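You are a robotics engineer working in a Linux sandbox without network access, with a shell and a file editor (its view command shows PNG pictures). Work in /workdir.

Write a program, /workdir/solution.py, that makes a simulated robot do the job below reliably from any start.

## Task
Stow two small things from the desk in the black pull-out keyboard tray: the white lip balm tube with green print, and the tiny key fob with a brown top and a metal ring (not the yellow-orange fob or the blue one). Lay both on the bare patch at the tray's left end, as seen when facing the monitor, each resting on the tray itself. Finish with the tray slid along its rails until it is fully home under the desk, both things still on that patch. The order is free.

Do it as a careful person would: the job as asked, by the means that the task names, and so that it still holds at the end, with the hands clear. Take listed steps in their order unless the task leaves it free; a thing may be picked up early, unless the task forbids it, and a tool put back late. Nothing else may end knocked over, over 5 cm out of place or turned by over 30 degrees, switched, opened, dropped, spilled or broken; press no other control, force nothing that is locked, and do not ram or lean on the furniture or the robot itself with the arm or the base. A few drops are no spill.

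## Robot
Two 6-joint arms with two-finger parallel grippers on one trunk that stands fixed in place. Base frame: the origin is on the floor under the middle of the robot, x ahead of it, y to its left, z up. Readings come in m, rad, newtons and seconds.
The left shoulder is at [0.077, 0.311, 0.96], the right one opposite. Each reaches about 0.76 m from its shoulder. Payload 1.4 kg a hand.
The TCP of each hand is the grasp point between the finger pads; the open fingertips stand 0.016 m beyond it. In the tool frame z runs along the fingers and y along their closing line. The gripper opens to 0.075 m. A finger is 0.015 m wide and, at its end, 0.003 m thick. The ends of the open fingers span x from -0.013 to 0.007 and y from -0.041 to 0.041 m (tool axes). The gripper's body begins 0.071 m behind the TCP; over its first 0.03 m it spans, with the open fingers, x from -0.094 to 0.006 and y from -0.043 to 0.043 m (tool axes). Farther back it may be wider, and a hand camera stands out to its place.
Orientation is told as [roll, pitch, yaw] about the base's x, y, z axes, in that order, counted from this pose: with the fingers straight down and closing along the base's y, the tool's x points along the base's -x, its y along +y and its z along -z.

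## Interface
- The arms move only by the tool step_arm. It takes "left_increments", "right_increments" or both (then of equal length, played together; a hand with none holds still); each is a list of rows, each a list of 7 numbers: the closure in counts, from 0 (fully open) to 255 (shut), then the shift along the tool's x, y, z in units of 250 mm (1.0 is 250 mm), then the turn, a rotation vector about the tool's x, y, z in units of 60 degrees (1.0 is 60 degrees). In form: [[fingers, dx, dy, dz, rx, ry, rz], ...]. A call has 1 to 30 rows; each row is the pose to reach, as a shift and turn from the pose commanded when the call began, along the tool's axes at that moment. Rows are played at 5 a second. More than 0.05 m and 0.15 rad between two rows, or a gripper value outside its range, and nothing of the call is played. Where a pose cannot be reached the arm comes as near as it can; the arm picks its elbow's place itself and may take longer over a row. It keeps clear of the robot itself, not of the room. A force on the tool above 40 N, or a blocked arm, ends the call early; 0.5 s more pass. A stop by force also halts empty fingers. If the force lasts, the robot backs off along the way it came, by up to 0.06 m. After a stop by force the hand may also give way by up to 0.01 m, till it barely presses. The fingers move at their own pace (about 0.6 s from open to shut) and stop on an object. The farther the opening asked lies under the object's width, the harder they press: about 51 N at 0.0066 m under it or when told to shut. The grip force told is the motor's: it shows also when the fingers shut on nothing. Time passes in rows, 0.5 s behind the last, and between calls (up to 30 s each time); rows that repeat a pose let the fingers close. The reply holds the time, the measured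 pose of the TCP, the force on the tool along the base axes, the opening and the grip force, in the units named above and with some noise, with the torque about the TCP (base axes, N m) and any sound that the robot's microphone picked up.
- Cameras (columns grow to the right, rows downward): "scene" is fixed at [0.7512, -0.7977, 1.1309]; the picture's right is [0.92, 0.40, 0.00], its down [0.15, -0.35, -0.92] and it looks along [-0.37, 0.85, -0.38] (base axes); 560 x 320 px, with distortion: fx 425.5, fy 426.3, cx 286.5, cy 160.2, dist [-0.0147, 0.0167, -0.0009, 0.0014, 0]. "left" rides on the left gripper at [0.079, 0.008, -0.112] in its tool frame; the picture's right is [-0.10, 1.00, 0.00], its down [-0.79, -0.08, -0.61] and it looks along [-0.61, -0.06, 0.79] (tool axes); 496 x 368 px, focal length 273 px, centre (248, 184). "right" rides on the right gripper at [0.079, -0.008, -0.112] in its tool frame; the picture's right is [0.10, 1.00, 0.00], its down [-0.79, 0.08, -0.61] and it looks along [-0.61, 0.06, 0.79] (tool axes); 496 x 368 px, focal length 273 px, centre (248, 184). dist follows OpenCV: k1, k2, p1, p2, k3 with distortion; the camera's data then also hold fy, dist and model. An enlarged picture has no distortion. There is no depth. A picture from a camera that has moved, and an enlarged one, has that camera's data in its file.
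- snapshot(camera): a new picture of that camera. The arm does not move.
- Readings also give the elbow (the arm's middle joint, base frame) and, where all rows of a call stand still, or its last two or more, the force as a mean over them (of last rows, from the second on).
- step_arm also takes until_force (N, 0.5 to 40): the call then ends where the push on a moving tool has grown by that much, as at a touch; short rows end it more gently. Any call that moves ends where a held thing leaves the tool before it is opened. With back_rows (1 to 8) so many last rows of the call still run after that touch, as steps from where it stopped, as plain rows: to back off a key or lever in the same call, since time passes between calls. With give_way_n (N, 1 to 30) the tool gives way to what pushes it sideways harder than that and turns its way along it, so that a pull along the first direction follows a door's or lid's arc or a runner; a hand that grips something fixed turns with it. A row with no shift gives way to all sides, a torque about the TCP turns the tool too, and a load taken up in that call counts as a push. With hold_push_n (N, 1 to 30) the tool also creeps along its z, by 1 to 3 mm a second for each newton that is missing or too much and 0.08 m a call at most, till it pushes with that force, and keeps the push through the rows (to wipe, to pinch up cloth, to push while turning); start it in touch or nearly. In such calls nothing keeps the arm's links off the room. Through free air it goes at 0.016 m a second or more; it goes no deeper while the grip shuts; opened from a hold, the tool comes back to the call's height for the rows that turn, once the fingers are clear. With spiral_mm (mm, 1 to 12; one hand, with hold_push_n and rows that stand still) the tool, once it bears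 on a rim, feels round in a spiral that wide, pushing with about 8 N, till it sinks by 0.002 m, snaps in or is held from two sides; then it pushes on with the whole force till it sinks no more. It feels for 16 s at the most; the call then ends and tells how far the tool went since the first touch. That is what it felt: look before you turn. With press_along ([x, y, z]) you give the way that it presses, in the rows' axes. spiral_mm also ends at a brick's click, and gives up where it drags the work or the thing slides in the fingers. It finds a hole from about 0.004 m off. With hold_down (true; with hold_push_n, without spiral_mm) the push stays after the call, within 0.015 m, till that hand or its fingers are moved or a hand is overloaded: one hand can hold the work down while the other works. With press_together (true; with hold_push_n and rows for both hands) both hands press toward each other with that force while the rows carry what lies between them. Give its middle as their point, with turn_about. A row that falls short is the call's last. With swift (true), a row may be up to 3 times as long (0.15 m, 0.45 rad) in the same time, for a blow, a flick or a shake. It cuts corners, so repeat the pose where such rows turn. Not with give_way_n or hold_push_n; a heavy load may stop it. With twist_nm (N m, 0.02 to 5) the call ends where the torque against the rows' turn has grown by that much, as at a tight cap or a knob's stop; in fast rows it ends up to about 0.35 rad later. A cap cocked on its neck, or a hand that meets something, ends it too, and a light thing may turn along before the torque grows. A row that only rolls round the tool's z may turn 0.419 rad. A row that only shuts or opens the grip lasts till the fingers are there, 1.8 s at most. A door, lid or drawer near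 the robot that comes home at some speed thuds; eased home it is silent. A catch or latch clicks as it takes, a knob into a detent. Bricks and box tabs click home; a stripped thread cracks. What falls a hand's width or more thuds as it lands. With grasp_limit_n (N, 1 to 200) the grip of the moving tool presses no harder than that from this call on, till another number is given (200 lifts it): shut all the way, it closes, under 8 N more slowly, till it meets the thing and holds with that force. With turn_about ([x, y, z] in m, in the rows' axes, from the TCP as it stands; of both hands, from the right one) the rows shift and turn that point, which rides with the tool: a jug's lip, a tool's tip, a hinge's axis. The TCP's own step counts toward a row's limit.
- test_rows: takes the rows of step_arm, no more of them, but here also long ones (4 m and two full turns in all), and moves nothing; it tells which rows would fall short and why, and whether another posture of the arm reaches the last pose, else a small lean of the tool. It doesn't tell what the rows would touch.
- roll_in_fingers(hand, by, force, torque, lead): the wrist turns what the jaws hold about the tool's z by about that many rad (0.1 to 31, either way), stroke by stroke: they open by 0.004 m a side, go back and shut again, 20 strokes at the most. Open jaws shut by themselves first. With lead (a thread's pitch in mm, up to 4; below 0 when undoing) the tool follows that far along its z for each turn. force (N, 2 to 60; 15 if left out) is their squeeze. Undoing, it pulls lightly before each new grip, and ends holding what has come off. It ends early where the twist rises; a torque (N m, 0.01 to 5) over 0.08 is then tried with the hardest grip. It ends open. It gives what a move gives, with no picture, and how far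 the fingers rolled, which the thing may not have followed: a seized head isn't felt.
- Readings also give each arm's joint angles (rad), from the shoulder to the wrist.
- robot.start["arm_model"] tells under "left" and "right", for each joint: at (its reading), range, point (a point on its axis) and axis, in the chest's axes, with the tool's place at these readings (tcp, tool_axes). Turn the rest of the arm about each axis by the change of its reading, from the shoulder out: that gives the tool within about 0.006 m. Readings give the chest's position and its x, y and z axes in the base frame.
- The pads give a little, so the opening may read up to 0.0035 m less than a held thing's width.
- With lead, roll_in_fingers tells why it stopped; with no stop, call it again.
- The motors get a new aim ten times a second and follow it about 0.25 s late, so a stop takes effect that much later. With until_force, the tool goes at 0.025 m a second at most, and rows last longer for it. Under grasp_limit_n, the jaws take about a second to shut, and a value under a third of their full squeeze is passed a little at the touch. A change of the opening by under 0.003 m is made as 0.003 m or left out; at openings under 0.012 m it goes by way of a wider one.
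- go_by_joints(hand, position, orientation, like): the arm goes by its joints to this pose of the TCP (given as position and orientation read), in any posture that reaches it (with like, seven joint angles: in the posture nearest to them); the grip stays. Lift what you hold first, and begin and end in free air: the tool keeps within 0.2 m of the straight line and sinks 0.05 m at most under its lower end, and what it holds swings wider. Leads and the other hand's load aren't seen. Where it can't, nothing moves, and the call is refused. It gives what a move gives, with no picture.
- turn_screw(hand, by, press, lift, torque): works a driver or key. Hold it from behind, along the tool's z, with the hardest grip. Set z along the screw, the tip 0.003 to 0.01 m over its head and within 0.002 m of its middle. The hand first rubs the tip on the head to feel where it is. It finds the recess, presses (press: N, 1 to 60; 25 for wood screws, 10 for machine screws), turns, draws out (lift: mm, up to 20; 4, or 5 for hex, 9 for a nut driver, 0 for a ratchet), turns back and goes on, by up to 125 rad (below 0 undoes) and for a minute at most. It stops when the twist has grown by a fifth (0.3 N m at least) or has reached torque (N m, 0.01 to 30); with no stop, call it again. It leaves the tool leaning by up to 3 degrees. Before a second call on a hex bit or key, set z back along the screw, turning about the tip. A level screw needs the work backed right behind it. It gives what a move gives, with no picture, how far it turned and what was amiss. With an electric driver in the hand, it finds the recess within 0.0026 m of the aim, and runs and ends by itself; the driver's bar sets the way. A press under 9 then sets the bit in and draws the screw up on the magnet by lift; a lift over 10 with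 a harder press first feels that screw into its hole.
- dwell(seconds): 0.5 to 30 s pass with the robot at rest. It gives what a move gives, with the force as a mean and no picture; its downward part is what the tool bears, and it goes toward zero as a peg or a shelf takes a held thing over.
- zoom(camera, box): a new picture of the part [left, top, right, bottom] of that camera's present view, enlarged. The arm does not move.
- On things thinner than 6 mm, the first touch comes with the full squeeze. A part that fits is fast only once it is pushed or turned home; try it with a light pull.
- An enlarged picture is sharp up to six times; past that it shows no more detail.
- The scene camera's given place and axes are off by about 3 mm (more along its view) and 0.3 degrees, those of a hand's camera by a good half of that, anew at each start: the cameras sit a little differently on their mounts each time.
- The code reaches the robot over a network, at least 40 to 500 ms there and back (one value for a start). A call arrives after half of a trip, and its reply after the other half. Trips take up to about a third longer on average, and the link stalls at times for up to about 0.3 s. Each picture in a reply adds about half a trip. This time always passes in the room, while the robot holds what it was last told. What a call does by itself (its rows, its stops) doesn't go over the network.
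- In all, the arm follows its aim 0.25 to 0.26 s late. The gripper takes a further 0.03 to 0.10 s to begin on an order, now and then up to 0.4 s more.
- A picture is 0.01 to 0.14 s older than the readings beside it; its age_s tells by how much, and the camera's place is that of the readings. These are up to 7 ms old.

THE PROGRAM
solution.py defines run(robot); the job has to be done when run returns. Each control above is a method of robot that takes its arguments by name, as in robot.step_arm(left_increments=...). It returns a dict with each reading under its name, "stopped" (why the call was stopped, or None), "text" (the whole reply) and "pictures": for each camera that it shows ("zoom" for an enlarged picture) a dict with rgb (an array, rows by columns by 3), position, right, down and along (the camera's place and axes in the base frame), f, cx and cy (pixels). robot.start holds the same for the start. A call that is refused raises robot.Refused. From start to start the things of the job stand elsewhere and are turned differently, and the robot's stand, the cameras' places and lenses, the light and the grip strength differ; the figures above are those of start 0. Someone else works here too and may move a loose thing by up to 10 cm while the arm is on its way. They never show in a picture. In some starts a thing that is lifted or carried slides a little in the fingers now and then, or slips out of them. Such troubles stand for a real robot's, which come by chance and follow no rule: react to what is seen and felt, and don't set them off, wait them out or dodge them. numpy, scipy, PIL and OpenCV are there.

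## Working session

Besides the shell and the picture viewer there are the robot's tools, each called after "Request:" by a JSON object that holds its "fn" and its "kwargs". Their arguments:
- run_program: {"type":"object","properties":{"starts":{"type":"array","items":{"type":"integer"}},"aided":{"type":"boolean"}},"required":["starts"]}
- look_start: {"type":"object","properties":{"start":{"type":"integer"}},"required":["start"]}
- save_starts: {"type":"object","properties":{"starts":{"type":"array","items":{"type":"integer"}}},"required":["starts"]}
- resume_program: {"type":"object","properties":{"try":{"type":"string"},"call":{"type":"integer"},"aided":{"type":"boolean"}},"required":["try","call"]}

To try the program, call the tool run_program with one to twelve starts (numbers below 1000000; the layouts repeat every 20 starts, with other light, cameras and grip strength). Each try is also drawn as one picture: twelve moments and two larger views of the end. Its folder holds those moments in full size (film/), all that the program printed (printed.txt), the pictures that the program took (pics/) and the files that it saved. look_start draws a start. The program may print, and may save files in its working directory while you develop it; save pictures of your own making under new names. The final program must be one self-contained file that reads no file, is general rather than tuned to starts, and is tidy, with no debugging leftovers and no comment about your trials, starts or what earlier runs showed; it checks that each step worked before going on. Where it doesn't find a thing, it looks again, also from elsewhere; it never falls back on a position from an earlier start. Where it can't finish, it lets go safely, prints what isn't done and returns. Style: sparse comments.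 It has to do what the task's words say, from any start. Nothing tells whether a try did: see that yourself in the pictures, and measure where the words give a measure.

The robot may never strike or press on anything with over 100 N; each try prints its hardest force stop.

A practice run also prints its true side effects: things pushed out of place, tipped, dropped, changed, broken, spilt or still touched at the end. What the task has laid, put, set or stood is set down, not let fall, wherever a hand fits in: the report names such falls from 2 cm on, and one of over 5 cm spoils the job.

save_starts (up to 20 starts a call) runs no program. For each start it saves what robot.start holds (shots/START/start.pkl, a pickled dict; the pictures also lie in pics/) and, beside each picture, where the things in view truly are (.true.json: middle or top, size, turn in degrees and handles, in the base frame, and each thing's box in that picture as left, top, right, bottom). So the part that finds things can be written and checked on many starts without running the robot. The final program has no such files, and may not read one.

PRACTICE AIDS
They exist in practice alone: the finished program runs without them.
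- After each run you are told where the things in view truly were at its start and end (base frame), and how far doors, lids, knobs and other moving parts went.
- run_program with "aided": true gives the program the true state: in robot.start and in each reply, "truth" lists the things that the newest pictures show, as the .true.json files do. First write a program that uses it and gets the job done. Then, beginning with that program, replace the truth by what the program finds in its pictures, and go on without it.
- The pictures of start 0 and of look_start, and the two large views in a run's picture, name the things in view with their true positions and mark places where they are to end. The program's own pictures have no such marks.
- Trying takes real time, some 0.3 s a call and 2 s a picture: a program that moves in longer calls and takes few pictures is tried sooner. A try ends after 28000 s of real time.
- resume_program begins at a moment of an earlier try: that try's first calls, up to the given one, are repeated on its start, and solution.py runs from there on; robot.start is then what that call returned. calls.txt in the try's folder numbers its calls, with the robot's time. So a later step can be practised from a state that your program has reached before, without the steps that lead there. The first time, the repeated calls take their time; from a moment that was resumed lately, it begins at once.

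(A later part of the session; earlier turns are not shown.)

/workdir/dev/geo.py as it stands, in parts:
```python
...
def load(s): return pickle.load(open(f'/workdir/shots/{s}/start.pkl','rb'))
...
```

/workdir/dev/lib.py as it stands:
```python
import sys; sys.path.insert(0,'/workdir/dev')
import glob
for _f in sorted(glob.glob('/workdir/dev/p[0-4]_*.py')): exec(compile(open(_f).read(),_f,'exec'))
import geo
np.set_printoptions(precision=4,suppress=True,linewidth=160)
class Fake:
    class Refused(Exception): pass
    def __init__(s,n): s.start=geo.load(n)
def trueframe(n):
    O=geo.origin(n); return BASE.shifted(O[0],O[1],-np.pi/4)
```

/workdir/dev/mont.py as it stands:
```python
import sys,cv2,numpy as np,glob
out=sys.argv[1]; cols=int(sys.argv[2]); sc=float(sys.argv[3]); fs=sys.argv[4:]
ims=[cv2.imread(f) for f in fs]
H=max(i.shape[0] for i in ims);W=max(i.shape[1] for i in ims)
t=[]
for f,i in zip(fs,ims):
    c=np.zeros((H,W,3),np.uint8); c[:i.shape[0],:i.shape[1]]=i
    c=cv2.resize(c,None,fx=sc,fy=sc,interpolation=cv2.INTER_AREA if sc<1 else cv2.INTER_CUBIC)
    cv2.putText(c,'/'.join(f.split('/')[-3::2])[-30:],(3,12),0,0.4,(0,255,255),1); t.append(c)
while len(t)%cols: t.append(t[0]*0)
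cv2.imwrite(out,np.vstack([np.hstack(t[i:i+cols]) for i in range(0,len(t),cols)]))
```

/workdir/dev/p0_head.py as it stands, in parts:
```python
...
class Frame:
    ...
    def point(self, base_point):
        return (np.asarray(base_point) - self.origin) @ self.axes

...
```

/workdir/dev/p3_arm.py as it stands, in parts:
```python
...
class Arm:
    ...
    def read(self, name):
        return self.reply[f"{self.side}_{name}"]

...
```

```bash
cd /workdir; cut -c1-260 runs/010_start36/trace.txt | sed -n 1,75p
```

```text
[1 t4.8] travel([ 0.1    -0.4244  0.97  ](45,-0,-0)) -> True @[ 0.0991 -0.4255  0.9689](45,-0,1) d[1. 1. 1.] F[-4. -0. -2.] w0.0749
[2 t10.1] travel([-0.03  -0.11   0.635](90,5,-0)) -> True @[-0.026  -0.1093  0.6406](90,5,1) d[-4. -1. -6.] F[-7.  1.  2.] w0.0749
find_tray [ 0.0392 -0.0327] (0.9329186677932739, np.float64(-0.020521251869105007), np.float64(-0.15971742368053107), np.float64(0.03490658503988659))
[4 t11.8] travel([-0.03  -0.11   0.635](91,5,12)) -> True @[-0.0361 -0.1068  0.6253](91,5,11) d[ 6. -3. 10.] F[ 2.  1. -1.] w0.0749
find_tray [-0.0019 -0.0021] (0.9019819498062134, np.float64(-0.06141882262034592), np.float64(-0.12919426870727208), np.float64(0.05235987755982989))
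[5 t11.8] locate_tray() -> None
[6 t13.2] set_opening(0.042) -> True @[-0.0331 -0.1053  0.6263](91,5,11) d[ 5. -3.  9.] F[ 6. -0. -3.] w0.042
[7 t17.1] travel([-0.2   0.04  0.85](70,15,-0)) -> True @[-0.1983  0.0374  0.8454](70,14,-0) d[-2.  3.  5.] F[ 4.  0. -1.] w0.042
[8 t17.1] spot(key fob, view) -> S(-0.3568 0.2349 18 lv0.7070 sc0.61 su0.00) |fob [-0.3906  0.2766  0.72  ] yaw 162 tilt 3 |balm [-0.1898  0.1579  0.715 ] yaw 92 tilt 90
[8 t17.1] spot(lip balm, view) -> S(-0.1622 0.1560 93 lv0.7070 sc0.98 su1.00) |fob [-0.3906  0.2766  0.72  ] yaw 162 tilt 3 |balm [-0.1898  0.1579  0.715 ] yaw 92 tilt 90
[8 t17.1] search(key fob) -> S(-0.3568 0.2349 18 lv0.7070 sc0.61 su0.00)
[9 t21.4] travel([-0.3601  0.2338  0.8049](18,4,-0)) -> True @[-0.3604  0.2321  0.8068](17,4,-0) d[ 0.  2. -2.] F[-4. -5.  0.] w0.042
[10 t21.4] spot(key fob, view) -> S(-0.3825 0.2899 161 lv0.7070 sc0.84 su0.25) |fob [-0.3906  0.2766  0.72  ] yaw 162 tilt 3 |balm [-0.1898  0.1579  0.715 ] yaw 92 tilt 90
[11 t24.8] travel([-0.3759  0.2876  0.8045](-19,-8,-0)) -> True @[-0.3733  0.2876  0.8074](-18,-7,-1) d[-3.  0. -3.] F[0. 0. 0.] w0.042
[12 t24.8] spot(key fob, view) -> S(-0.3839 0.2903 161 lv0.7070 sc0.83 su0.20) |fob [-0.3906  0.2766  0.72  ] yaw 162 tilt 3 |balm [-0.1898  0.1579  0.715 ] yaw 92 tilt 90
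[13 t26.3] travel([-0.3823  0.2898  0.7589](-19,-8,-0)) -> True @[-0.3771  0.2902  0.7645](-19,-7,-1) d[-5. -0. -6.] F[ 1. -1.  2.] w0.042
[14 t26.3] spot(key fob, view) -> S(-0.3894 0.2880 163 lv0.7070 sc0.78 su0.23) |fob [-0.3906  0.2766  0.72  ] yaw 162 tilt 3 |balm [-0.1898  0.1579  0.715 ] yaw 92 tilt 90
[14 t26.3] hover(key fob, S(-0.3568 0.2349 18 lv0.7070 sc0.61 su0.00)) -> S(-0.3894 0.2880 163 lv0.7070 sc0.78 su0.23)
[16 t28.4] settle([-0.3894  0.288   0.737 ](-17,-8,-0)) -> True @[-0.3893  0.2876  0.7374](-17,-8,-0) d[-3. -1. -4.] F[-3. -4.  2.] w0.042
[28 t38.1] touch_down(0.695) -> 0.7062470178998784 @[-0.3905  0.2874  0.7129](-17,-8,0) d[-2. -1. -1.] F[ 1. -0.  1.] w0.042 |fob [-0.3906  0.2766  0.72  ] yaw 162 tilt 3 |balm [-0.1898  0.1579  0.715 ] yaw 92 tilt 90
[31 t40.1] settle([-0.396   0.2841  0.7209](-17,-8,-0)) -> True @[-0.3967  0.2827  0.7224](-17,-8,0) d[1. 3. 4.] F[ 4.  4. -2.] w0.042
[41 t48.2] touch_down(0.695) -> 0.7063213085954354 @[-0.394   0.2865  0.7131](-17,-8,-1) d[-2. -1. -1.] F[ 0. -1.  1.] w0.042 |fob [-0.3906  0.2766  0.72  ] yaw 162 tilt 3 |balm [-0.1898  0.1579  0.715 ] yaw 92 tilt 90
[42 t48.2] straddle(key fob, S(-0.3894 0.2880 163 lv0.7070 sc0.78 su0.23)) -> S(-0.3960 0.2834 162 lv0.7063 sc0.88 su0.17) |fob [-0.3906  0.2766  0.72  ] yaw 162 tilt 3 |balm [-0.1898  0.1579  0.715 ] yaw 92 tilt 90
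[43 t51.2] set_opening(0.0) -> True @[-0.3932  0.2876  0.7129](-17,-8,-1) d[-2. -2. -1.] F[2. 1. 1.] w0.0144 |fob [-0.3878  0.2823  0.721 ] yaw 162 tilt 6 |balm [-0.1898  0.1579  0.715 ] yaw 92 tilt 90
[43 t51.2] pick(key fob) -> (array([[ 0.9908,  0.    ,  0.1356],
       [-0.0016, -0.9999,  0.0119],
        cpu1.2
[43 t51.2] plan_place(key fob) -> [-0.0128  0.0261  0.576 ](-20,20,-12) cpu3.3
[45 t61.3] travel([-0.015  0.108  0.772](-21,24,-13), (-0.39, -0.02, 0.108, 0.3, 0.7669999999999999, 0.7969999999999999)) -> True @[-0.0144  0.1094  0.7775](-21,24,-14) d[-1. -1. -5.] F[-1.  1.  1.] w0.0144
[48 t66.7] settle([-0.0128  0.0261  0.61  ](-20,20,-12), 0.003) -> True @[-0.0116  0.0257  0.6103](-20,20,-12) d[-4.  1. -6.] F[-9. -1.  4.] w0.0144
[48 t66.7] carry([-0.0128  0.0261  0.576 ](-20,20,-12)) -> True
[58 t74.9] touch_down(0.5559999999999999) -> 0.5842297101124034 @[-0.0115  0.0265  0.5936](-20,20,-12) d[-4.  1. -1.] F[ 8.  0. -3.] w0.0144 |fob [-0.0318  0.0491  0.586 ] yaw 162 tilt 22
[59 t76.8] set_opening(0.042) -> True @[-0.0145  0.0292  0.5923](-20,20,-13) d[-1. -2.  4.] F[ 8. -1. -3.] w0.0425 |fob [-0.0276  0.0491  0.581 ] yaw 156 tilt 3
[60 t78.5] let_go() -> None |fob [-0.0276  0.0491  0.581 ] yaw 156 tilt 3
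[61 t79.2] travel([-0.0152  0.0271  0.6453](-20,19,-12)) -> True @[-0.0196  0.0284  0.6365](-20,19,-12) d[ 4. -1.  9.] F[ 6.  1. -3.] w0.0425
[62 t79.2] spot(key fob, view) -> S(-0.0023 0.0246 159 lv0.5842 sc0.83 su0.21) |fob [-0.0276  0.0491  0.581 ] yaw 156 tilt 3
[62 t79.2] check(key fob) -> None |fob [-0.0276  0.0491  0.581 ] yaw 156 tilt 3
[64 t89.0] travel([-0.1617  0.1456  0.8039](93,12,0)) -> True @[-0.1624  0.1447  0.806 ](92,12,0) d[ 1.  1. -2.] F[-5. -2.  1.] w0.0425 cpu1.3
[65 t89.0] spot(lip balm, view) -> S(-0.1710 0.1599 92 lv0.7070 sc0.99 su1.00) |fob [-0.0276  0.0491  0.581 ] yaw 156 tilt 3 |balm [-0.1898  0.1579  0.715 ] yaw 92 tilt 90
[66 t90.6] travel([-0.1709  0.1574  0.7587](92,12,0)) -> True @[-0.168   0.1579  0.7639](93,13,1) d[-3. -1. -5.] F[-4. -3.  2.] w0.0425
[67 t90.6] spot(lip balm, view) -> S(-0.1760 0.1604 92 lv0.7070 sc0.99 su1.00) |fob [-0.0276  0.0491  0.581 ] yaw 156 tilt 3 |balm [-0.1898  0.1579  0.715 ] yaw 92 tilt 90
[67 t90.6] hover(lip balm, S(-0.1622 0.1560 93 lv0.7070 sc0.98 su1.00)) -> S(-0.1760 0.1604 92 lv0.7070 sc0.99 su1.00) cpu1.9
[69 t92.7] settle([-0.176   0.1604  0.737 ](92,12,-0)) -> True @[-0.1752  0.1598  0.7379](92,12,1) d[-3.  0. -6.] F[-1. -0.  4.] w0.0425
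[78 t100.1] touch_down(0.695) -> 0.7142591659797902 @[-0.1781  0.1595  0.7216](92,12,-0) d[-1.  0. -1.] F[1. 0. 2.] w0.0425 |fob [-0.0276  0.0491  0.581 ] yaw 156 tilt 3 |balm [-0.1898  0.1579  0.715 ] yaw 92 tilt 90
[79 t100.1] straddle(lip balm, S(-0.1760 0.1604 92 lv0.7070 sc0.99 su1.00)) -> S(-0.1820 0.1561 92 lv0.7143 sc0.92 su1.00) |fob [-0.0276  0.0491  0.581 ] yaw 156 tilt 3 |balm [-0.1898  0.1579  0.715 ] yaw 92 tilt 90
[80 t103.3] set_opening(0.0) -> True @[-0.1784  0.1595  0.7211](92,12,-0) d[-0.  0. -0.] F[3. 1. 0.] w0.0154 |fob [-0.0276  0.0491  0.581 ] yaw 156 tilt 3 |balm [-0.1872  0.1581  0.715 ] yaw 90 tilt 90
[80 t103.3] pick(lip balm) -> (array([[-0.9797,  0.    , -0.2006],
       [-0.0006,  1.    ,  0.0029],
        cpu2.2
[80 t103.3] plan_place(lip balm) -> [-0.0238 -0.0367  0.576 ](90,12,16)
[82 t107.9] travel([-0.015  0.108  0.772](90,12,16), (-0.39, -0.02, 0.108, 0.3, 0.7669999999999999, 0.7969999999999999)) -> True @[-0.0194  0.1088  0.7725](90,12,16) d[ 4. -1. -1.] F[-9. -2.  1.] w0.0154
[85 t114.1] settle([-0.0238 -0.0367  0.61  ](90,12,16), 0.003) -> True @[-0.023  -0.0369  0.6101](90,12,16) d[-1.  2. -6.] F[-7.  0.  2.] w0.0154
[85 t114.1] carry([-0.0238 -0.0367  0.576 ](90,12,16)) -> True
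[93 t120.7] touch_down(0.5559999999999999) -> 0.5884051695656464 @[-0.0205 -0.0373  0.5976](90,12,17) d[-3.  2. -1.] F[10.  0. -4.] w0.0154 |fob [-0.0276  0.0491  0.581 ] yaw 156 tilt 3 |balm [-0.0363 -0.0171  0.5777] yaw 86 tilt 94
[94 t122.7] set_opening(0.042) -> True @[-0.0281 -0.0359  0.5951](90,12,15) d[4. 0. 7.] F[ 6. -0. -5.] w0.0425 |fob [-0.0276  0.0491  0.581 ] yaw 156 tilt 3 |balm [-0.0422 -0.0159  0.576 ] yaw 84 tilt 90
[95 t124.3] let_go() -> None |fob [-0.0276  0.0491  0.581 ] yaw 156 tilt 3 |balm [-0.0422 -0.0159  0.576 ] yaw 84 tilt 90
[96 t125.1] travel([-0.0239 -0.0354  0.6481](90,12,16)) -> True @[-0.0281 -0.0358  0.6397](90,12,15) d[4. 0. 8.] F[ 5.  1. -4.] w0.0425
[97 t125.1] spot(lip balm, view) -> S(-0.0217 -0.0396 85 lv0.5884 sc0.95 su1.00) |fob [-0.0276  0.0491  0.581 ] yaw 156 tilt 3 |balm [-0.0422 -0.0159  0.576 ] yaw 84 tilt 90
[97 t125.1] check(lip balm) -> None |fob [-0.0276  0.0491  0.581 ] yaw 156 tilt 3 |balm [-0.0422 -0.0159  0.576 ] yaw 84 tilt 90
[99 t132.7] travel([-0.0152  0.0271  0.6453](-20,19,-12)) -> True @[-0.0131  0.0259  0.6516](-20,20,-12) d[-2.  1. -6.] F[-12.  -1.   3.] w0.0425
[100 t132.7] spot(key fob, view) -> S(-0.0034 0.0262 160 lv0.5842 sc0.80 su0.22) |fob [-0.0276  0.0491  0.581 ] yaw 156 tilt 3 |balm [-0.0422 -0.0159  0.576 ] yaw 84 tilt 90
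[100 t132.7] check(key fob) -> None |fob [-0.0276  0.0491  0.581 ] yaw 156 tilt 3 |balm [-0.0422 -0.0159  0.576 ] yaw 84 tilt 90
[101 t138.7] travel([-0.27  0.02  0.88](70,10,-0)) -> True @[-0.2697  0.0207  0.8776](70,10,-0) d[-0. -1.  2.] F[3. 1. 0.] w0.0425
[102 t144.3] set_opening(0.0) -> True @[ 0.1003 -0.424   0.97  ](45,-0,0) d[-0. -0. -0.] F[ 0. -0. -0.] w0.0 |fob [-0.0109  0.1029  0.581 ] yaw 143 tilt 3 |balm [-0.0422 -0.0159  0.576 ] yaw 84 tilt 90
[103 t149.6] travel([ 0.025 -0.098  0.673](90,45,-0), (-0.05, 0.3, -0.35, -0.05, 0.7, 1.0)) -> True @[ 0.0255 -0.1004  0.6746](89,45,-0) d[-1.  2. -2.] F[-0. -1.  3.] w0.0
  push [104] @[ 0.0267 -0.0983  0.6145](89,45,-0) d[-2.  0. -2.] F[-2. -1.  3.] tray 0.24
[104 t151.0] settle([ 0.025 -0.098  0.613](90,45,-0), 0.003) -> True @[ 0.0267 -0.0983  0.6145](89,45,-0) d[-2.  0. -2.] F[-2. -1.  3.] w0.0
  push [105] @[ 0.0268 -0.0986  0.6114](89,45,-0) d[-2.  1. -1.] F[-2. -1.  3.] tray 0.24
  push [106] @[ 0.026  -0.0984  0.6083](89,45,-0) d[-1.  0. -1.] F[-1. -1.  5.] tray 0.24
  push [107] @[ 0.026  -0.0979  0.6058](90,45,-0) d[-1. -0. -2.] F[-0. -1.  4.] tray 0.24
  push [108] @[ 0.0257 -0.0984  0.6028](89,45,-0) d[-1.  0. -2.] F[ 0. -2.  4.] tray 0.24
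  push [109] @[ 0.0262 -0.098   0.6   ](89,45,-0) d[-1.  0. -2.] F[ 0. -2.  3.] tray 0.24
  push [110] @[ 0.0258 -0.0986  0.597 ](89,45,-0) d[-1.  1. -2.] F[-0. -1.  3.] tray 0.24
  push [111] @[ 0.0262 -0.0976  0.5938](89,45,-0) d[-1. -0. -2.] F[-0. -1.  2.] tray 0.24
  push [112] @[ 0.0262 -0.0984  0.5918](89,45,-0) d[-1.  0. -3.] F[-0. -1.  2.] tray 0.24
```

```bash
cd /workdir; python dev/mont.py v/a.png 3 1.0 runs/010_start36/pics/{074,078,081,094,116,120}_zoom.png; cat runs/010_start36/calls.txt | sed -n 85,110p | cut -c1-200
```

```text
85 114.1 s step_arm
86 114.9 s step_arm
87 115.7 s step_arm
88 116.5 s step_arm
89 117.3 s step_arm
90 118.1 s step_arm
91 118.9 s step_arm
92 119.7 s step_arm
93 120.7 s step_arm
94 122.7 s step_arm
95 124.3 s step_arm
96 125.1 s step_arm
97 125.2 s zoom
98 131.8 s step_arm
99 132.7 s step_arm
100 132.8 s zoom
101 138.7 s step_arm
102 144.3 s step_arm
103 149.6 s step_arm
104 151.0 s step_arm
105 151.8 s step_arm
106 152.6 s step_arm
107 153.4 s step_arm
108 154.2 s step_arm
109 155.0 s step_arm
110 155.8 s step_arm
```

```bash
cd /workdir; cat > /tmp/a.py <<'E'
import sys; sys.path.insert(0,'/workdir/dev')
exec(open('/workdir/dev/lib.py').read())
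import pickle
for run,rng in (('010_start36',range(96,103)),('010_start31',range(88,95))):
    L=pickle.load(open(f'runs/{run}/log.pkl','rb'))
    for i in rng:
        name,kw,r,fr=L[i]
        F=Frame(*fr)
        print(run,i,name,[ (k,len(v) if isinstance(v,list) else v) for k,v in kw.items()], r.get('clock'), list(r['pictures']))
        if 'left_position' in r: print('   ',F.point(r['left_position']), r['left_orientation'], r['left_force'])
        for x in r.get('truth') or []:
            if 'fob' in x['name'] and 'brown' in x['name']: print('    ',x['name'],F.point(x.get('centre',x.get('top'))),x.get('yaw'))
        if 'left_increments' in kw and i in (101,91,92,98,99): print(np.array(kw['left_increments'])[::3])
E
python /tmp/a.py
```

```text
010_start36 96 step_arm [('left_increments', 1)] 125.1 []
    [-0.0307 -0.0389  0.6489] [-0.265, -0.213, 0.782] [4.1, -3.1, -3.6]
     brown key fob [-0.0326  0.0639  0.573 ] -159.0
     brown key fob's button [-0.0276  0.0491  0.581 ] None
010_start36 97 zoom [('camera', 'left'), ('box', 4)] None ['zoom']
     brown key fob [-0.0326  0.0639  0.573 ] -159.0
     brown key fob's button [-0.0276  0.0491  0.581 ] None
010_start36 98 step_arm [('left_increments', 30)] 131.8 []
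    [-0.0174  0.0247  0.6612] [0.215, -0.352, -1.124] [-5.4, 4.9, 2.2]
     brown key fob [-0.0326  0.0639  0.573 ] -159.0
     brown key fob's button [-0.0276  0.0491  0.581 ] None
[[112.2     -0.0007  -0.       0.0002   0.0005  -0.0001   0.0053]
 [112.2     -0.011   -0.0001   0.0033   0.0082  -0.001    0.0793]
 [112.2     -0.0315  -0.0002   0.0093   0.0233  -0.003    0.2257]
 [112.2     -0.0598  -0.0005   0.0177   0.044   -0.0056   0.4257]
 [112.2     -0.0935  -0.001    0.0275   0.0682  -0.0086   0.6603]
 [112.2     -0.1298  -0.0019   0.038    0.0941  -0.0119   0.9106]
 [112.2     -0.166   -0.0032   0.0484   0.1196  -0.0151   1.1578]
 [112.2     -0.1991  -0.0048   0.0578   0.1429  -0.0181   1.3829]
 [112.2     -0.2263  -0.0064   0.0656   0.1619  -0.0205   1.5671]
 [112.2     -0.2447  -0.0077   0.0708   0.1748  -0.0221   1.6915]]
010_start36 99 step_arm [('left_increments', 1)] 132.7 []
    [-0.0179  0.0254  0.6604] [0.213, -0.351, -1.135] [-9.1, 7.3, 3.3]
     brown key fob [-0.0326  0.0639  0.573 ] -159.0
     brown key fob's button [-0.0276  0.0491  0.581 ] None
[[112.2      0.0002   0.0008   0.0001   0.0005  -0.0001   0.0053]]
010_start36 100 zoom [('camera', 'left'), ('box', 4)] None ['zoom']
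     brown key fob [-0.0326  0.0639  0.573 ] -159.0
     brown key fob's button [-0.0276  0.0491  0.581 ] None
010_start36 101 step_arm [('left_increments', 26)] 138.7 []
    [-0.2706  0.0182  0.8873] [0.003, -0.173, 0.424] [2.7, -1.8, 0.4]
     brown key fob [-0.0116  0.1192  0.573 ] -172.0
     brown key fob's button [-0.0109  0.1029  0.581 ] None
[[112.2      0.0025  -0.0006  -0.0054  -0.001    0.0012  -0.0061]
 [112.2      0.0363  -0.0081  -0.0799  -0.0141   0.0174  -0.0904]
 [112.2      0.1014  -0.0225  -0.2236  -0.0394   0.0489  -0.2532]
 [112.2      0.1872  -0.0411  -0.4134  -0.0728   0.0904  -0.4682]
 [112.2      0.283   -0.0613  -0.626   -0.1104   0.1369  -0.7095]
 [112.2      0.3788  -0.0806  -0.8385  -0.1479   0.1835  -0.9507]
 [112.2      0.4642  -0.0972  -1.0278  -0.1814   0.225   -1.1658]
 [112.2      0.529   -0.1093  -1.171   -0.2067   0.2564  -1.3285]
 [112.2      0.5626  -0.1154  -1.2452  -0.2198   0.2726  -1.4128]]
010_start36 102 step_arm [('right_increments', 2), ('grasp_limit_n', 20)] 144.3 []
    [-0.2708  0.0182  0.8873] [0.003, -0.173, 0.424] [2.9, -2.4, -0.2]
     brown key fob [-0.0116  0.1192  0.573 ] -172.0
     brown key fob's button [-0.0109  0.1029  0.581 ] None
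010_start31 88 step_arm [('left_increments', 5)] 122.0 []
    [-0.0307 -0.0402  0.6353] [0.019, -0.213, 0.784] [0.2, -1.0, -0.9]
     brown key fob [0.0108 0.0406 0.573 ] -163.0
     brown key fob's button [0.015 0.025 0.581] None
010_start31 89 step_arm [('left_increments', 1)] 122.8 []
    [-0.0305 -0.0403  0.6354] [0.019, -0.213, 0.784] [1.6, -2.3, -1.9]
     brown key fob [0.0108 0.0406 0.573 ] -163.0
     brown key fob's button [0.015 0.025 0.581] None
010_start31 90 zoom [('camera', 'left'), ('box', 4)] None ['zoom']
     brown key fob [0.0108 0.0406 0.573 ] -163.0
     brown key fob's button [0.015 0.025 0.581] None
010_start31 91 step_arm [('left_increments', 30)] 129.5 []
    [0.0033 0.0143 0.6434] [0.211, -0.201, -1.105] [4.7, -4.5, -1.9]
     brown key fob [0.0108 0.0406 0.573 ] -163.0
     brown key fob's button [0.015 0.025 0.581] None
[[112.2     -0.0006  -0.0004   0.0001   0.0007  -0.0006   0.0051]
 [112.2     -0.009   -0.0053   0.0014   0.0105  -0.0084   0.0759]
 [112.2     -0.026   -0.0151   0.0039   0.03    -0.0239   0.2167]
 [112.2     -0.0495  -0.0286   0.0075   0.0568  -0.0452   0.4099]
 [112.2     -0.0779  -0.0444   0.0119   0.0884  -0.0704   0.638 ]
 [112.2     -0.1092  -0.0617   0.0166   0.1225  -0.0975   0.8836]
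 [112.2     -0.141   -0.0793   0.0213   0.1565  -0.1246   1.1291]
 [112.2     -0.1711  -0.096    0.0258   0.1881  -0.1498   1.3573]
 [112.2     -0.1967  -0.1106   0.0295   0.2149  -0.1712   1.5504]
 [112.2     -0.2156  -0.1215   0.0323   0.2344  -0.1867   1.6912]]
010_start31 92 step_arm [('left_increments', 2)] 130.5 []
    [0.0024 0.0151 0.6417] [0.211, -0.197, -1.124] [-3.7, 3.8, 1.3]
     brown key fob [-0.0102  0.0888  0.573 ] -170.0
     brown key fob's button [-0.0088  0.0732  0.581 ] None
[[112.2     -0.0005   0.0022   0.0005   0.002   -0.0016   0.0148]]
010_start31 93 zoom [('camera', 'left'), ('box', 4)] None ['zoom']
     brown key fob [-0.0109  0.0895  0.573 ] -170.0
     brown key fob's button [-0.0081  0.0739  0.581 ] None
010_start31 94 step_arm [('left_increments', 5)] 132.5 []
    [0.0044 0.0157 0.6879] [0.213, -0.201, -1.126] [7.9, -7.3, -5.3]
     brown key fob [-0.0109  0.0895  0.573 ] -170.0
     brown key fob's button [-0.0081  0.0739  0.581 ] None
```

View /workdir/runs/010_start36/film.png

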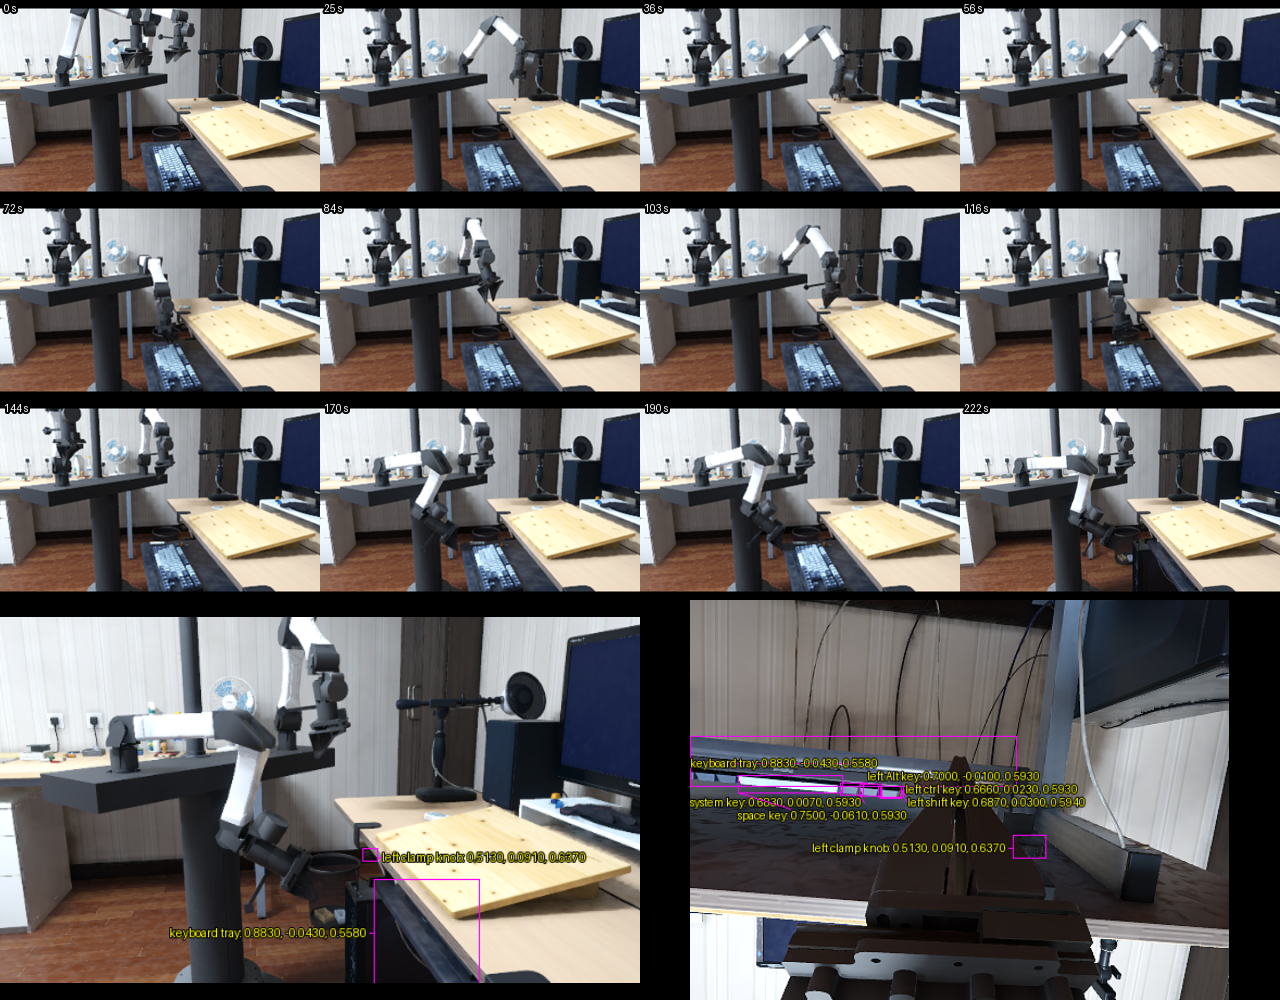

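```bash
cd /workdir; for s in 36 12 21 17 20; do echo == $s; grep -n "push\|!!" runs/010_start$s/trace.txt | cut -c1-150 | tail -17 | head -15; done; python - <<'E'
import pickle
L=pickle.load(open('/workdir/runs/010_start36/log.pkl','rb'))
for x in L[0][2]['truth']:
    if 'tray' in x['name'] or 'patch' in x['name']: print(x)
E
```

```text
== 36
106:  push [140] @[ 0.0179 -0.0251  0.5627](86,60,-4) d[ 2. 26. 13.] F[ -2. -19.  17.] tray 0.1305
107:  push [141] @[ 0.0178 -0.004   0.5622](86,63,-5) d[ 2. 25. 13.] F[ -1. -19.  16.] tray 0.1094
108:  push [142] @[0.0181 0.0178 0.5624](86,66,-4) d[ 1. 23. 13.] F[ -3. -20.  16.] tray 0.0878
109:  push [143] @[0.018  0.0405 0.5619](86,70,-5) d[ 2. 20. 12.] F[ -2. -18.  13.] tray 0.0654
110:  push [144] @[0.0178 0.0629 0.5616](86,74,-5) d[ 2. 18. 11.] F[ -2. -19.  12.] tray 0.0432
111:  push [145] @[0.0176 0.0847 0.5612](87,78,-5) d[ 2. 16. 10.] F[ -2. -18.  12.] tray 0.0216
112:  push [146] @[0.0179 0.0931 0.5612](88,79,-3) d[ 2. 15.  9.] F[ -2. -19.  13.] tray 0.0133
113:  push [147] @[0.0178 0.0972 0.5611](88,80,-3) d[ 2. 15.  9.] F[ -2. -20.  12.] tray 0.0092
114:  push [148] @[0.0177 0.1023 0.5614](88,81,-3) d[ 2. 14.  8.] F[ -2. -19.  12.] tray 0.004
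115:   !! 149 ['heard: thud']
116:  push [149] @[0.0178 0.1063 0.5614](89,81,-3) d[ 2. 14.  7.] F[ -1. -18.  11.] tray 0.0003
117:  push [150] @[0.018  0.107  0.5614](90,82,-2) d[ 2. 17.  7.] F[ -4. -26.  15.] tray -0.0
118:   !! 151 ['stopped in row 5 (right hand): the force on the tool passed its limit at 40 N (the readings are from after the stop); the commanded po
119:  push [151] @[0.0172 0.1063 0.5642](92,83,-0) d[0. 0. 0.] F[-0. -1.  0.] tray -0.0
120:[151 t218.5] push(<function Job.plan_push.<locals>.<lambda> at 0x7f91bb1b3e20>, 0.5604267388885817) -> True
== 12
105:  push [156] @[ 0.1863 -0.0104  0.5662](73,60,-15) d[12. 48. 37.] F[ -2. -18.  13.] tray 0.1098
106:  push [157] @[0.1851 0.0139 0.5661](71,65,-19) d[13. 43. 35.] F[ -3. -19.  13.] tray 0.0839
107:  push [158] @[0.1843 0.038  0.5658](70,70,-21) d[14. 39. 34.] F[ -3. -20.  13.] tray 0.0584
108:  push [159] @[0.1832 0.0627 0.566 ](67,74,-25) d[15. 35. 33.] F[ -3. -19.  12.] tray 0.0325
109:  push [160] @[0.1827 0.0709 0.5659](66,76,-27) d[16. 33. 32.] F[ -4. -19.  11.] tray 0.0235
110:  push [161] @[0.1824 0.0782 0.5659](64,77,-29) d[16. 33. 32.] F[ -3. -18.  10.] tray 0.016
111:  push [162] @[0.1819 0.0827 0.5657](64,78,-29) d[17. 33. 32.] F[ -4. -20.  12.] tray 0.0114
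112:  push [163] @[0.1818 0.0876 0.5655](63,79,-30) d[17. 32. 32.] F[ -5. -19.  10.] tray 0.0062
113:  push [164] @[0.1818 0.0921 0.5655](62,80,-31) d[17. 31. 32.] F[ -3. -20.  11.] tray 0.0018
114:   !! 165 ['heard: thud']
115:  push [165] @[0.1814 0.0937 0.5659](61,81,-32) d[17. 34. 31.] F[ -6. -22.  14.] tray -0.0
116:  push [166] @[0.181  0.0937 0.566 ](60,81,-33) d[18. 38. 32.] F[ -6. -27.  17.] tray -0.0
117:   !! 167 ['stopped in row 6 (right hand): the force on the tool passed its limit at 40 N (the readings are from after the stop); the commanded po
118:  push [167] @[0.1751 0.0908 0.5623](58,81,-37) d[0. 0. 0.] F[ 1. -0. -3.] tray -0.0
119:[167 t239.0] push(<function Job.plan_push.<locals>.<lambda> at 0x7f31471abc40>, 0.5719966877769765) -> True
== 21
126:  push [161] @[ 0.0419 -0.0351  0.5723](83,61,-7) d[ 1. 30. 11.] F[ -1. -22.  20.] tray 0.1551
127:  push [162] @[ 0.0413 -0.0106  0.5724](83,65,-8) d[ 1. 25. 10.] F[ -1. -21.  19.] tray 0.1303
128:  push [163] @[0.041  0.0115 0.5727](83,68,-8) d[ 2. 23.  8.] F[  0. -20.  17.] tray 0.1077
129:  push [164] @[0.0405 0.0352 0.5728](84,72,-8) d[ 2. 19.  6.] F[ -3. -23.  19.] tray 0.0834
130:  push [165] @[0.0401 0.0583 0.5733](84,76,-8) d[ 3. 16.  3.] F[ -2. -21.  16.] tray 0.0602
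131:  push [166] @[0.0395 0.08   0.5737](85,79,-8) d[ 3. 14.  0.] F[ -4. -24.  17.] tray 0.0382
132:  push [167] @[0.0393 0.0886 0.5736](86,81,-7) d[ 3. 13. -1.] F[ -2. -22.  15.] tray 0.0294
133:  push [168] @[0.0391 0.0956 0.5735](87,82,-6) d[ 4. 13. -2.] F[ -2. -23.  14.] tray 0.0223
134:  push [169] @[0.039  0.1033 0.5737](88,83,-6) d[ 4. 12. -2.] F[ -3. -22.  14.] tray 0.0143
135:  push [170] @[0.0388 0.1081 0.5741](89,83,-5) d[ 4. 11. -3.] F[ -2. -22.  14.] tray 0.0099
136:  push [171] @[0.0386 0.1124 0.5737](90,83,-4) d[ 4. 11. -4.] F[ -3. -22.  15.] tray 0.0051
137:  push [172] @[0.0389 0.117  0.5741](90,83,-4) d[ 4. 10. -4.] F[ -3. -22.  13.] tray 0.0008
138:   !! 173 ['stopped in row 5 (right hand): the force on the tool passed its limit at 40 N (the readings are from after the stop); the commanded po
139:  push [173] @[0.0358 0.1166 0.5765](94,85,-1) d[0. 0. 0.] F[ 1.  1. -2.] tray -0.0
140:[173 t259.0] push(<function Job.plan_push.<locals>.<lambda> at 0x7f26e1433e20>, 0.5681278290854814) -> True
== 17
127:  push [177] @[0.0636 0.0955 0.5678](88,82,-1) d[-8. -3. -3.] F[-2. -3.  5.] tray -0.0
128:  push [178] @[0.0636 0.0993 0.5626](88,83,0) d[-8. -3. -4.] F[-1. -3.  5.] tray -0.0
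129:  push [179] @[0.0622 0.1013 0.5626](88,83,-0) d[-6. -1.  1.] F[-1. -2.  2.] tray -0.0
130:  push [180] @[0.0637 0.107  0.5665](90,83,2) d[-8. -3. -3.] F[-1. -3.  3.] tray -0.0
131:  push [181] @[0.0642 0.1107 0.5637](91,83,2) d[-8. -3. -4.] F[-1. -4.  4.] tray -0.0
132:  push [182] @[0.0622 0.113  0.5617](89,83,1) d[-6. -1.  1.] F[-2. -4.  4.] tray -0.0
133:  push [183] @[0.0624 0.1135 0.5619](89,83,0) d[-6.  3.  3.] F[-2. -7.  5.] tray -0.0
134:  push [184] @[0.0625 0.1137 0.562 ](88,83,-1) d[-6.  6.  5.] F[ -4. -13.  10.] tray -0.0
135:  push [185] @[0.0626 0.1141 0.5622](87,83,-2) d[-7. 10.  7.] F[ -3. -14.  10.] tray -0.0
136:  push [186] @[0.0624 0.1143 0.5623](86,83,-4) d[-6. 14.  9.] F[ -5. -18.  14.] tray -0.0
137:  push [187] @[0.0621 0.1147 0.5624](84,83,-6) d[-6. 17. 11.] F[ -4. -21.  14.] tray -0.0
138:  push [188] @[0.0621 0.1151 0.5626](82,83,-9) d[-6. 21. 13.] F[ -6. -25.  16.] tray -0.0
139:   !! 189 ['stopped in row 7 (right hand): the force on the tool passed its limit at 40 N (the readings are from after the stop); the commanded po
140:  push [189] @[0.0604 0.1134 0.5633](83,84,-9) d[0. 0. 0.] F[ 3.  4. -7.] tray -0.0
141:[189 t274.1] push(<function Job.plan_push.<locals>.<lambda> at 0x7f482d86f6a0>, 0.563282817991575) -> True
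== 20
99:  push [137] @[ 0.0572 -0.025   0.5661](82,69,-8) d[ 3. 22. 11.] F[ -1. -13.  11.] tray 0.1373
100:  push [138] @[ 0.0575 -0.0037  0.5661](81,72,-9) d[ 3. 21. 10.] F[ -2. -13.   9.] tray 0.1162
101:  push [139] @[0.0569 0.0184 0.5662](82,75,-9) d[ 3. 19.  9.] F[ -1. -14.  10.] tray 0.0943
102:  push [140] @[0.0566 0.0403 0.5661](82,77,-9) d[ 3. 17.  7.] F[ -3. -13.  11.] tray 0.0723
103:  push [141] @[0.0564 0.0624 0.5664](84,79,-8) d[ 4. 15.  6.] F[ -2. -14.  11.] tray 0.0505
104:  push [142] @[0.0559 0.0833 0.5667](84,82,-8) d[ 4. 14.  4.] F[ -5. -15.  13.] tray 0.0299
105:  push [143] @[0.056  0.0905 0.5669](85,83,-7) d[ 4. 13.  3.] F[ -3. -13.   9.] tray 0.0224
106:  push [144] @[0.0557 0.0978 0.5667](86,84,-6) d[ 4. 13.  3.] F[ -3. -13.   9.] tray 0.0152
107:  push [145] @[0.0559 0.1017 0.5668](89,84,-4) d[ 4. 13.  2.] F[ -2. -14.  10.] tray 0.0111
108:  push [146] @[0.0557 0.1057 0.567 ](90,85,-3) d[ 4. 13.  2.] F[ -3. -15.   9.] tray 0.0074
109:  push [147] @[0.0558 0.1099 0.5668](90,85,-2) d[ 4. 13.  2.] F[ -3. -15.   9.] tray 0.0031
110:  push [148] @[0.0555 0.1133 0.5667](91,85,-2) d[ 4. 14.  2.] F[ -4. -18.  12.] tray -0.0
111:  push [149] @[0.0554 0.1135 0.5669](92,85,-1) d[ 5. 17.  3.] F[ -5. -20.  12.] tray -0.0
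112:  push [150] @[0.0553 0.1139 0.5669](92,85,-1) d[ 5. 21.  5.] F[ -6. -25.  16.] tray -0.0
113:[150 t211.8] push(<function Job.plan_push.<locals>.<lambda> at 0x7f8c4d013e20>, 0.5634843156575059) -> True
{'name': 'keyboard tray', 'top': [0.487, -0.048, 0.568], 'size': [0.104, 0.18], 'yaw': -45.0}
{'name': 'keyboard tray', 'centre': [0.714, -0.213, 0.558], 'handles': [[0.409, -0.128, 0.558]], 'moves': 'slides', 'axis': [-0.71, -0.71, 0.0], 'now': 0.24, 'shut_open': [0.0, 0.24]}
```

```bash
cd /workdir; cat /tmp/t.py; cat dev/geo.py; python dev/mont.py v/a.png 2 1.0 runs/010_start31/pics/*_left.png; ls runs/010_start31/pics/*_left.png
```

```text
exec(open('/workdir/dev/lib.py').read())
import time
def ang(rot):
    h, p, r = Rotation.from_matrix(rot @ FINGERS_DOWN).as_euler("ZYX", degrees=True)
    return f"({h:.0f},{-p:.0f},{-r:.0f})"
def bend(arm,pose):
    tcp,rot=arm.to_base(pose[0][None],pose[1][None]); return arm.chain.solve(tcp,rot)[1][0]
for n in map(int,sys.argv[1:]) if sys.argv[1:] else range(20):
    j=Job(Fake(n)); f=trueframe(n); j.left.frame=j.right.frame=f
    th={}
    for c in ('scene','left','right'): th.update(geo.things(n,c))
    fob,balm=j.things
    k=th['brown key fob']; a=np.radians(k['yaw']-45)
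    c=f.point(k['centre'])-spin(a)@[0.010,-0.011,0]
    sf=Sighting(c[0],c[1],a,DESK_TOP,1); sb=Sighting(-0.168,0.137,np.pi/2,DESK_TOP,1)
    j.seen={fob:sf,balm:sb}
    line=f'{n} base {f.point(j.left.chain.points[0])[:2].round(2)} '
    for t,s in ((fob,sf),(balm,sb)):
        t0=time.time()
        g=j.plan_grasp(t,s); held=g[1].T@spin(s.angle); t1=time.time()
        p=j.plan_place(t,held,0.0); t2=time.time()
        if p is None: line+=' NO PLACE'; continue
        ax=p[1]@held
        j.seen[t]=Sighting(*p[0][:2],np.arctan2(ax[1,0],ax[0,0]),TRAY_TOP,1); j.laid[t]=1
        cl=min(j.left.clearance(p[0]+np.outer([0,.04,.07,.1,.17],UP),np.tile(p[1],(5,1,1))))
        j.left.command=j.left.to_base(np.append(g[0][:2],CARRY_HEIGHT),g[1])
        e=j.left.near((-0.015,DESK_FRONT+0.03,CARRY_HEIGHT+0.012),p[1]); way=j.left.route(e,LOW_OVER_DESK)
        line+=f'| {g[0][:2].round(2)}{ang(g[1])} c{j.left.clearance(g[0][None],g[1][None])[0]:.3f} -> {p[0][:2].round(3)}{ang(p[1])} b{bend(j.left,p):.2f} tilt{np.degrees(np.arccos(ax[2,2])):.0f} yaw{np.degrees(bearing(ax)):.0f} c{cl:.3f} g{gaps(j.seen[t].place(t.FOOT),j.neighbour(t,True)):.3f} m{patch_margin(j.seen[t].place(t.FOOT)):.3f} w{len(way) if way else None} {t2-t0:.1f}s'
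    spot=j.right.near((0.025, TRAY_FRONT + 0.02, TRAY_TOP + 0.045), tool(90, 45))
    j.right.room=np.vstack([DESK,CLUTTER])
    pp=j.plan_push()
    e=pp(0.13); far=j.right.clearance((e[0]+[0,.05,.025])[None],e[1][None])[0]
    print(line,'| feel',spot and ang(spot[1]),'push',pp(-0.15)[0][0].round(2),ang(pp(-0.15)[1]),ang(e[1]),f'b{bend(j.right,e):.2f} far{far:.3f}')
import numpy as np, cv2, pickle, json
U=np.array([1,-1,0])/2**.5; V=np.array([1,1,0])/2**.5; Z=np.array([0,0,1.])
def load(s): return pickle.load(open(f'/workdir/shots/{s}/start.pkl','rb'))
def things(s,c='scene'):
    return {t['name']+('_top' if 'top' in t else ''):t for t in json.load(open(f'/workdir/shots/{s}/pics/000_{c}.true.json'))['things']}
def origin(s):
    p=np.array(things(s)['keyboard tray_top']['top']); p[2]=0; return p
def proj(c,P):
    d=np.asarray(P,float)-c['position']; z=d@c['along']; x=d@c['right']/z; y=d@c['down']/z
    if 'dist' in c:
        k1,k2,p1,p2,k3=c['dist']; r=x*x+y*y; g=1+k1*r+k2*r*r+k3*r**3
        x,y=x*g+2*p1*x*y+p2*(r+2*x*x), y*g+p1*(r+2*y*y)+2*p2*x*y
    return np.stack([c['cx']+c['f']*x,c['cy']+c.get('fy',c['f'])*y],-1)
def ortho(c,O,z,ur,vr,res):
    u,v=np.meshgrid(np.arange(ur[0],ur[1],res),np.arange(vr[1],vr[0],-res))
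    px=proj(c,O+u[...,None]*U+v[...,None]*V+z*Z).astype(np.float32)-0.5
    return cv2.remap(c['rgb'],px[...,0],px[...,1],cv2.INTER_CUBIC)
def grid(im,ur,vr,res,st=0.05):
    im=im.copy()
    for u in np.arange(np.ceil(ur[0]/st)*st,ur[1],st):
        for v in np.arange(np.ceil(vr[0]/st)*st,vr[1],st):
            cv2.drawMarker(im,(int(round((u-ur[0])/res)),int(round((vr[1]-v)/res))),(255,0,0) if abs(u)+abs(v)>1e-6 else (0,255,0),0,5)
    return im
from scipy.spatial.transform import Rotation as Rot
from scipy.optimize import least_squares
DOWN=np.diag([-1.,1,-1])
def fk(m,q,chest=(0,0,0.96),pts=False):
    R=np.eye(3); t=np.zeros(3); P=[];A=[]
    for a,p,q0,qi in zip(m['axis'],m['point'],m['at'],q):
        a=np.array(a);p=np.array(p); P.append(R@p+t+chest); A.append(R@a)
        Ri=Rot.from_rotvec(a*(qi-q0)).as_matrix()
        t=t+R@(p-Ri@p); R=R@Ri
    out=R@np.array(m['tcp'])+t+chest, R@np.array(m['tool_axes']).T
    return out+(np.array(P),np.array(A)) if pts else out
def ik(m,p,R,q0=None):
    idx=[0,1,3,4,5,6]; rg=np.array(m['range'])[idx]
    def full(x): q=np.zeros(7); q[idx]=x; return q
    def f(x):
        a,b=fk(m,full(x)); return np.r_[a-p,0.2*Rot.from_matrix(b@R.T).as_rotvec()]
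    r=least_squares(f,np.array(m['at'] if q0 is None else q0)[idx],bounds=(rg[:,0],rg[:,1]))
    return full(r.x),np.linalg.norm(r.fun)
def ori(yaw,tilt=0,tdir=0):
    ax=np.array([np.sin(tdir),-np.cos(tdir),0])
    return Rot.from_rotvec(ax*tilt).as_matrix()@Rot.from_euler('z',yaw).as_matrix()@DOWN
def pose(r,h): return np.array(r[h+'_position']), Rot.from_euler('xyz',r[h+'_orientation']).as_matrix()@DOWN
runs/010_start31/pics/000_left.png
runs/010_start31/pics/004_left.png
runs/010_start31/pics/008_left.png
runs/010_start31/pics/010_left.png
runs/010_start31/pics/118_left.png
runs/010_start31/pics/121_left.png
runs/010_start31/pics/125_left.png
runs/010_start31/pics/131_left.png
runs/010_start31/pics/134_left.png
runs/010_start31/pics/137_left.png
runs/010_start31/pics/141_left.png
```

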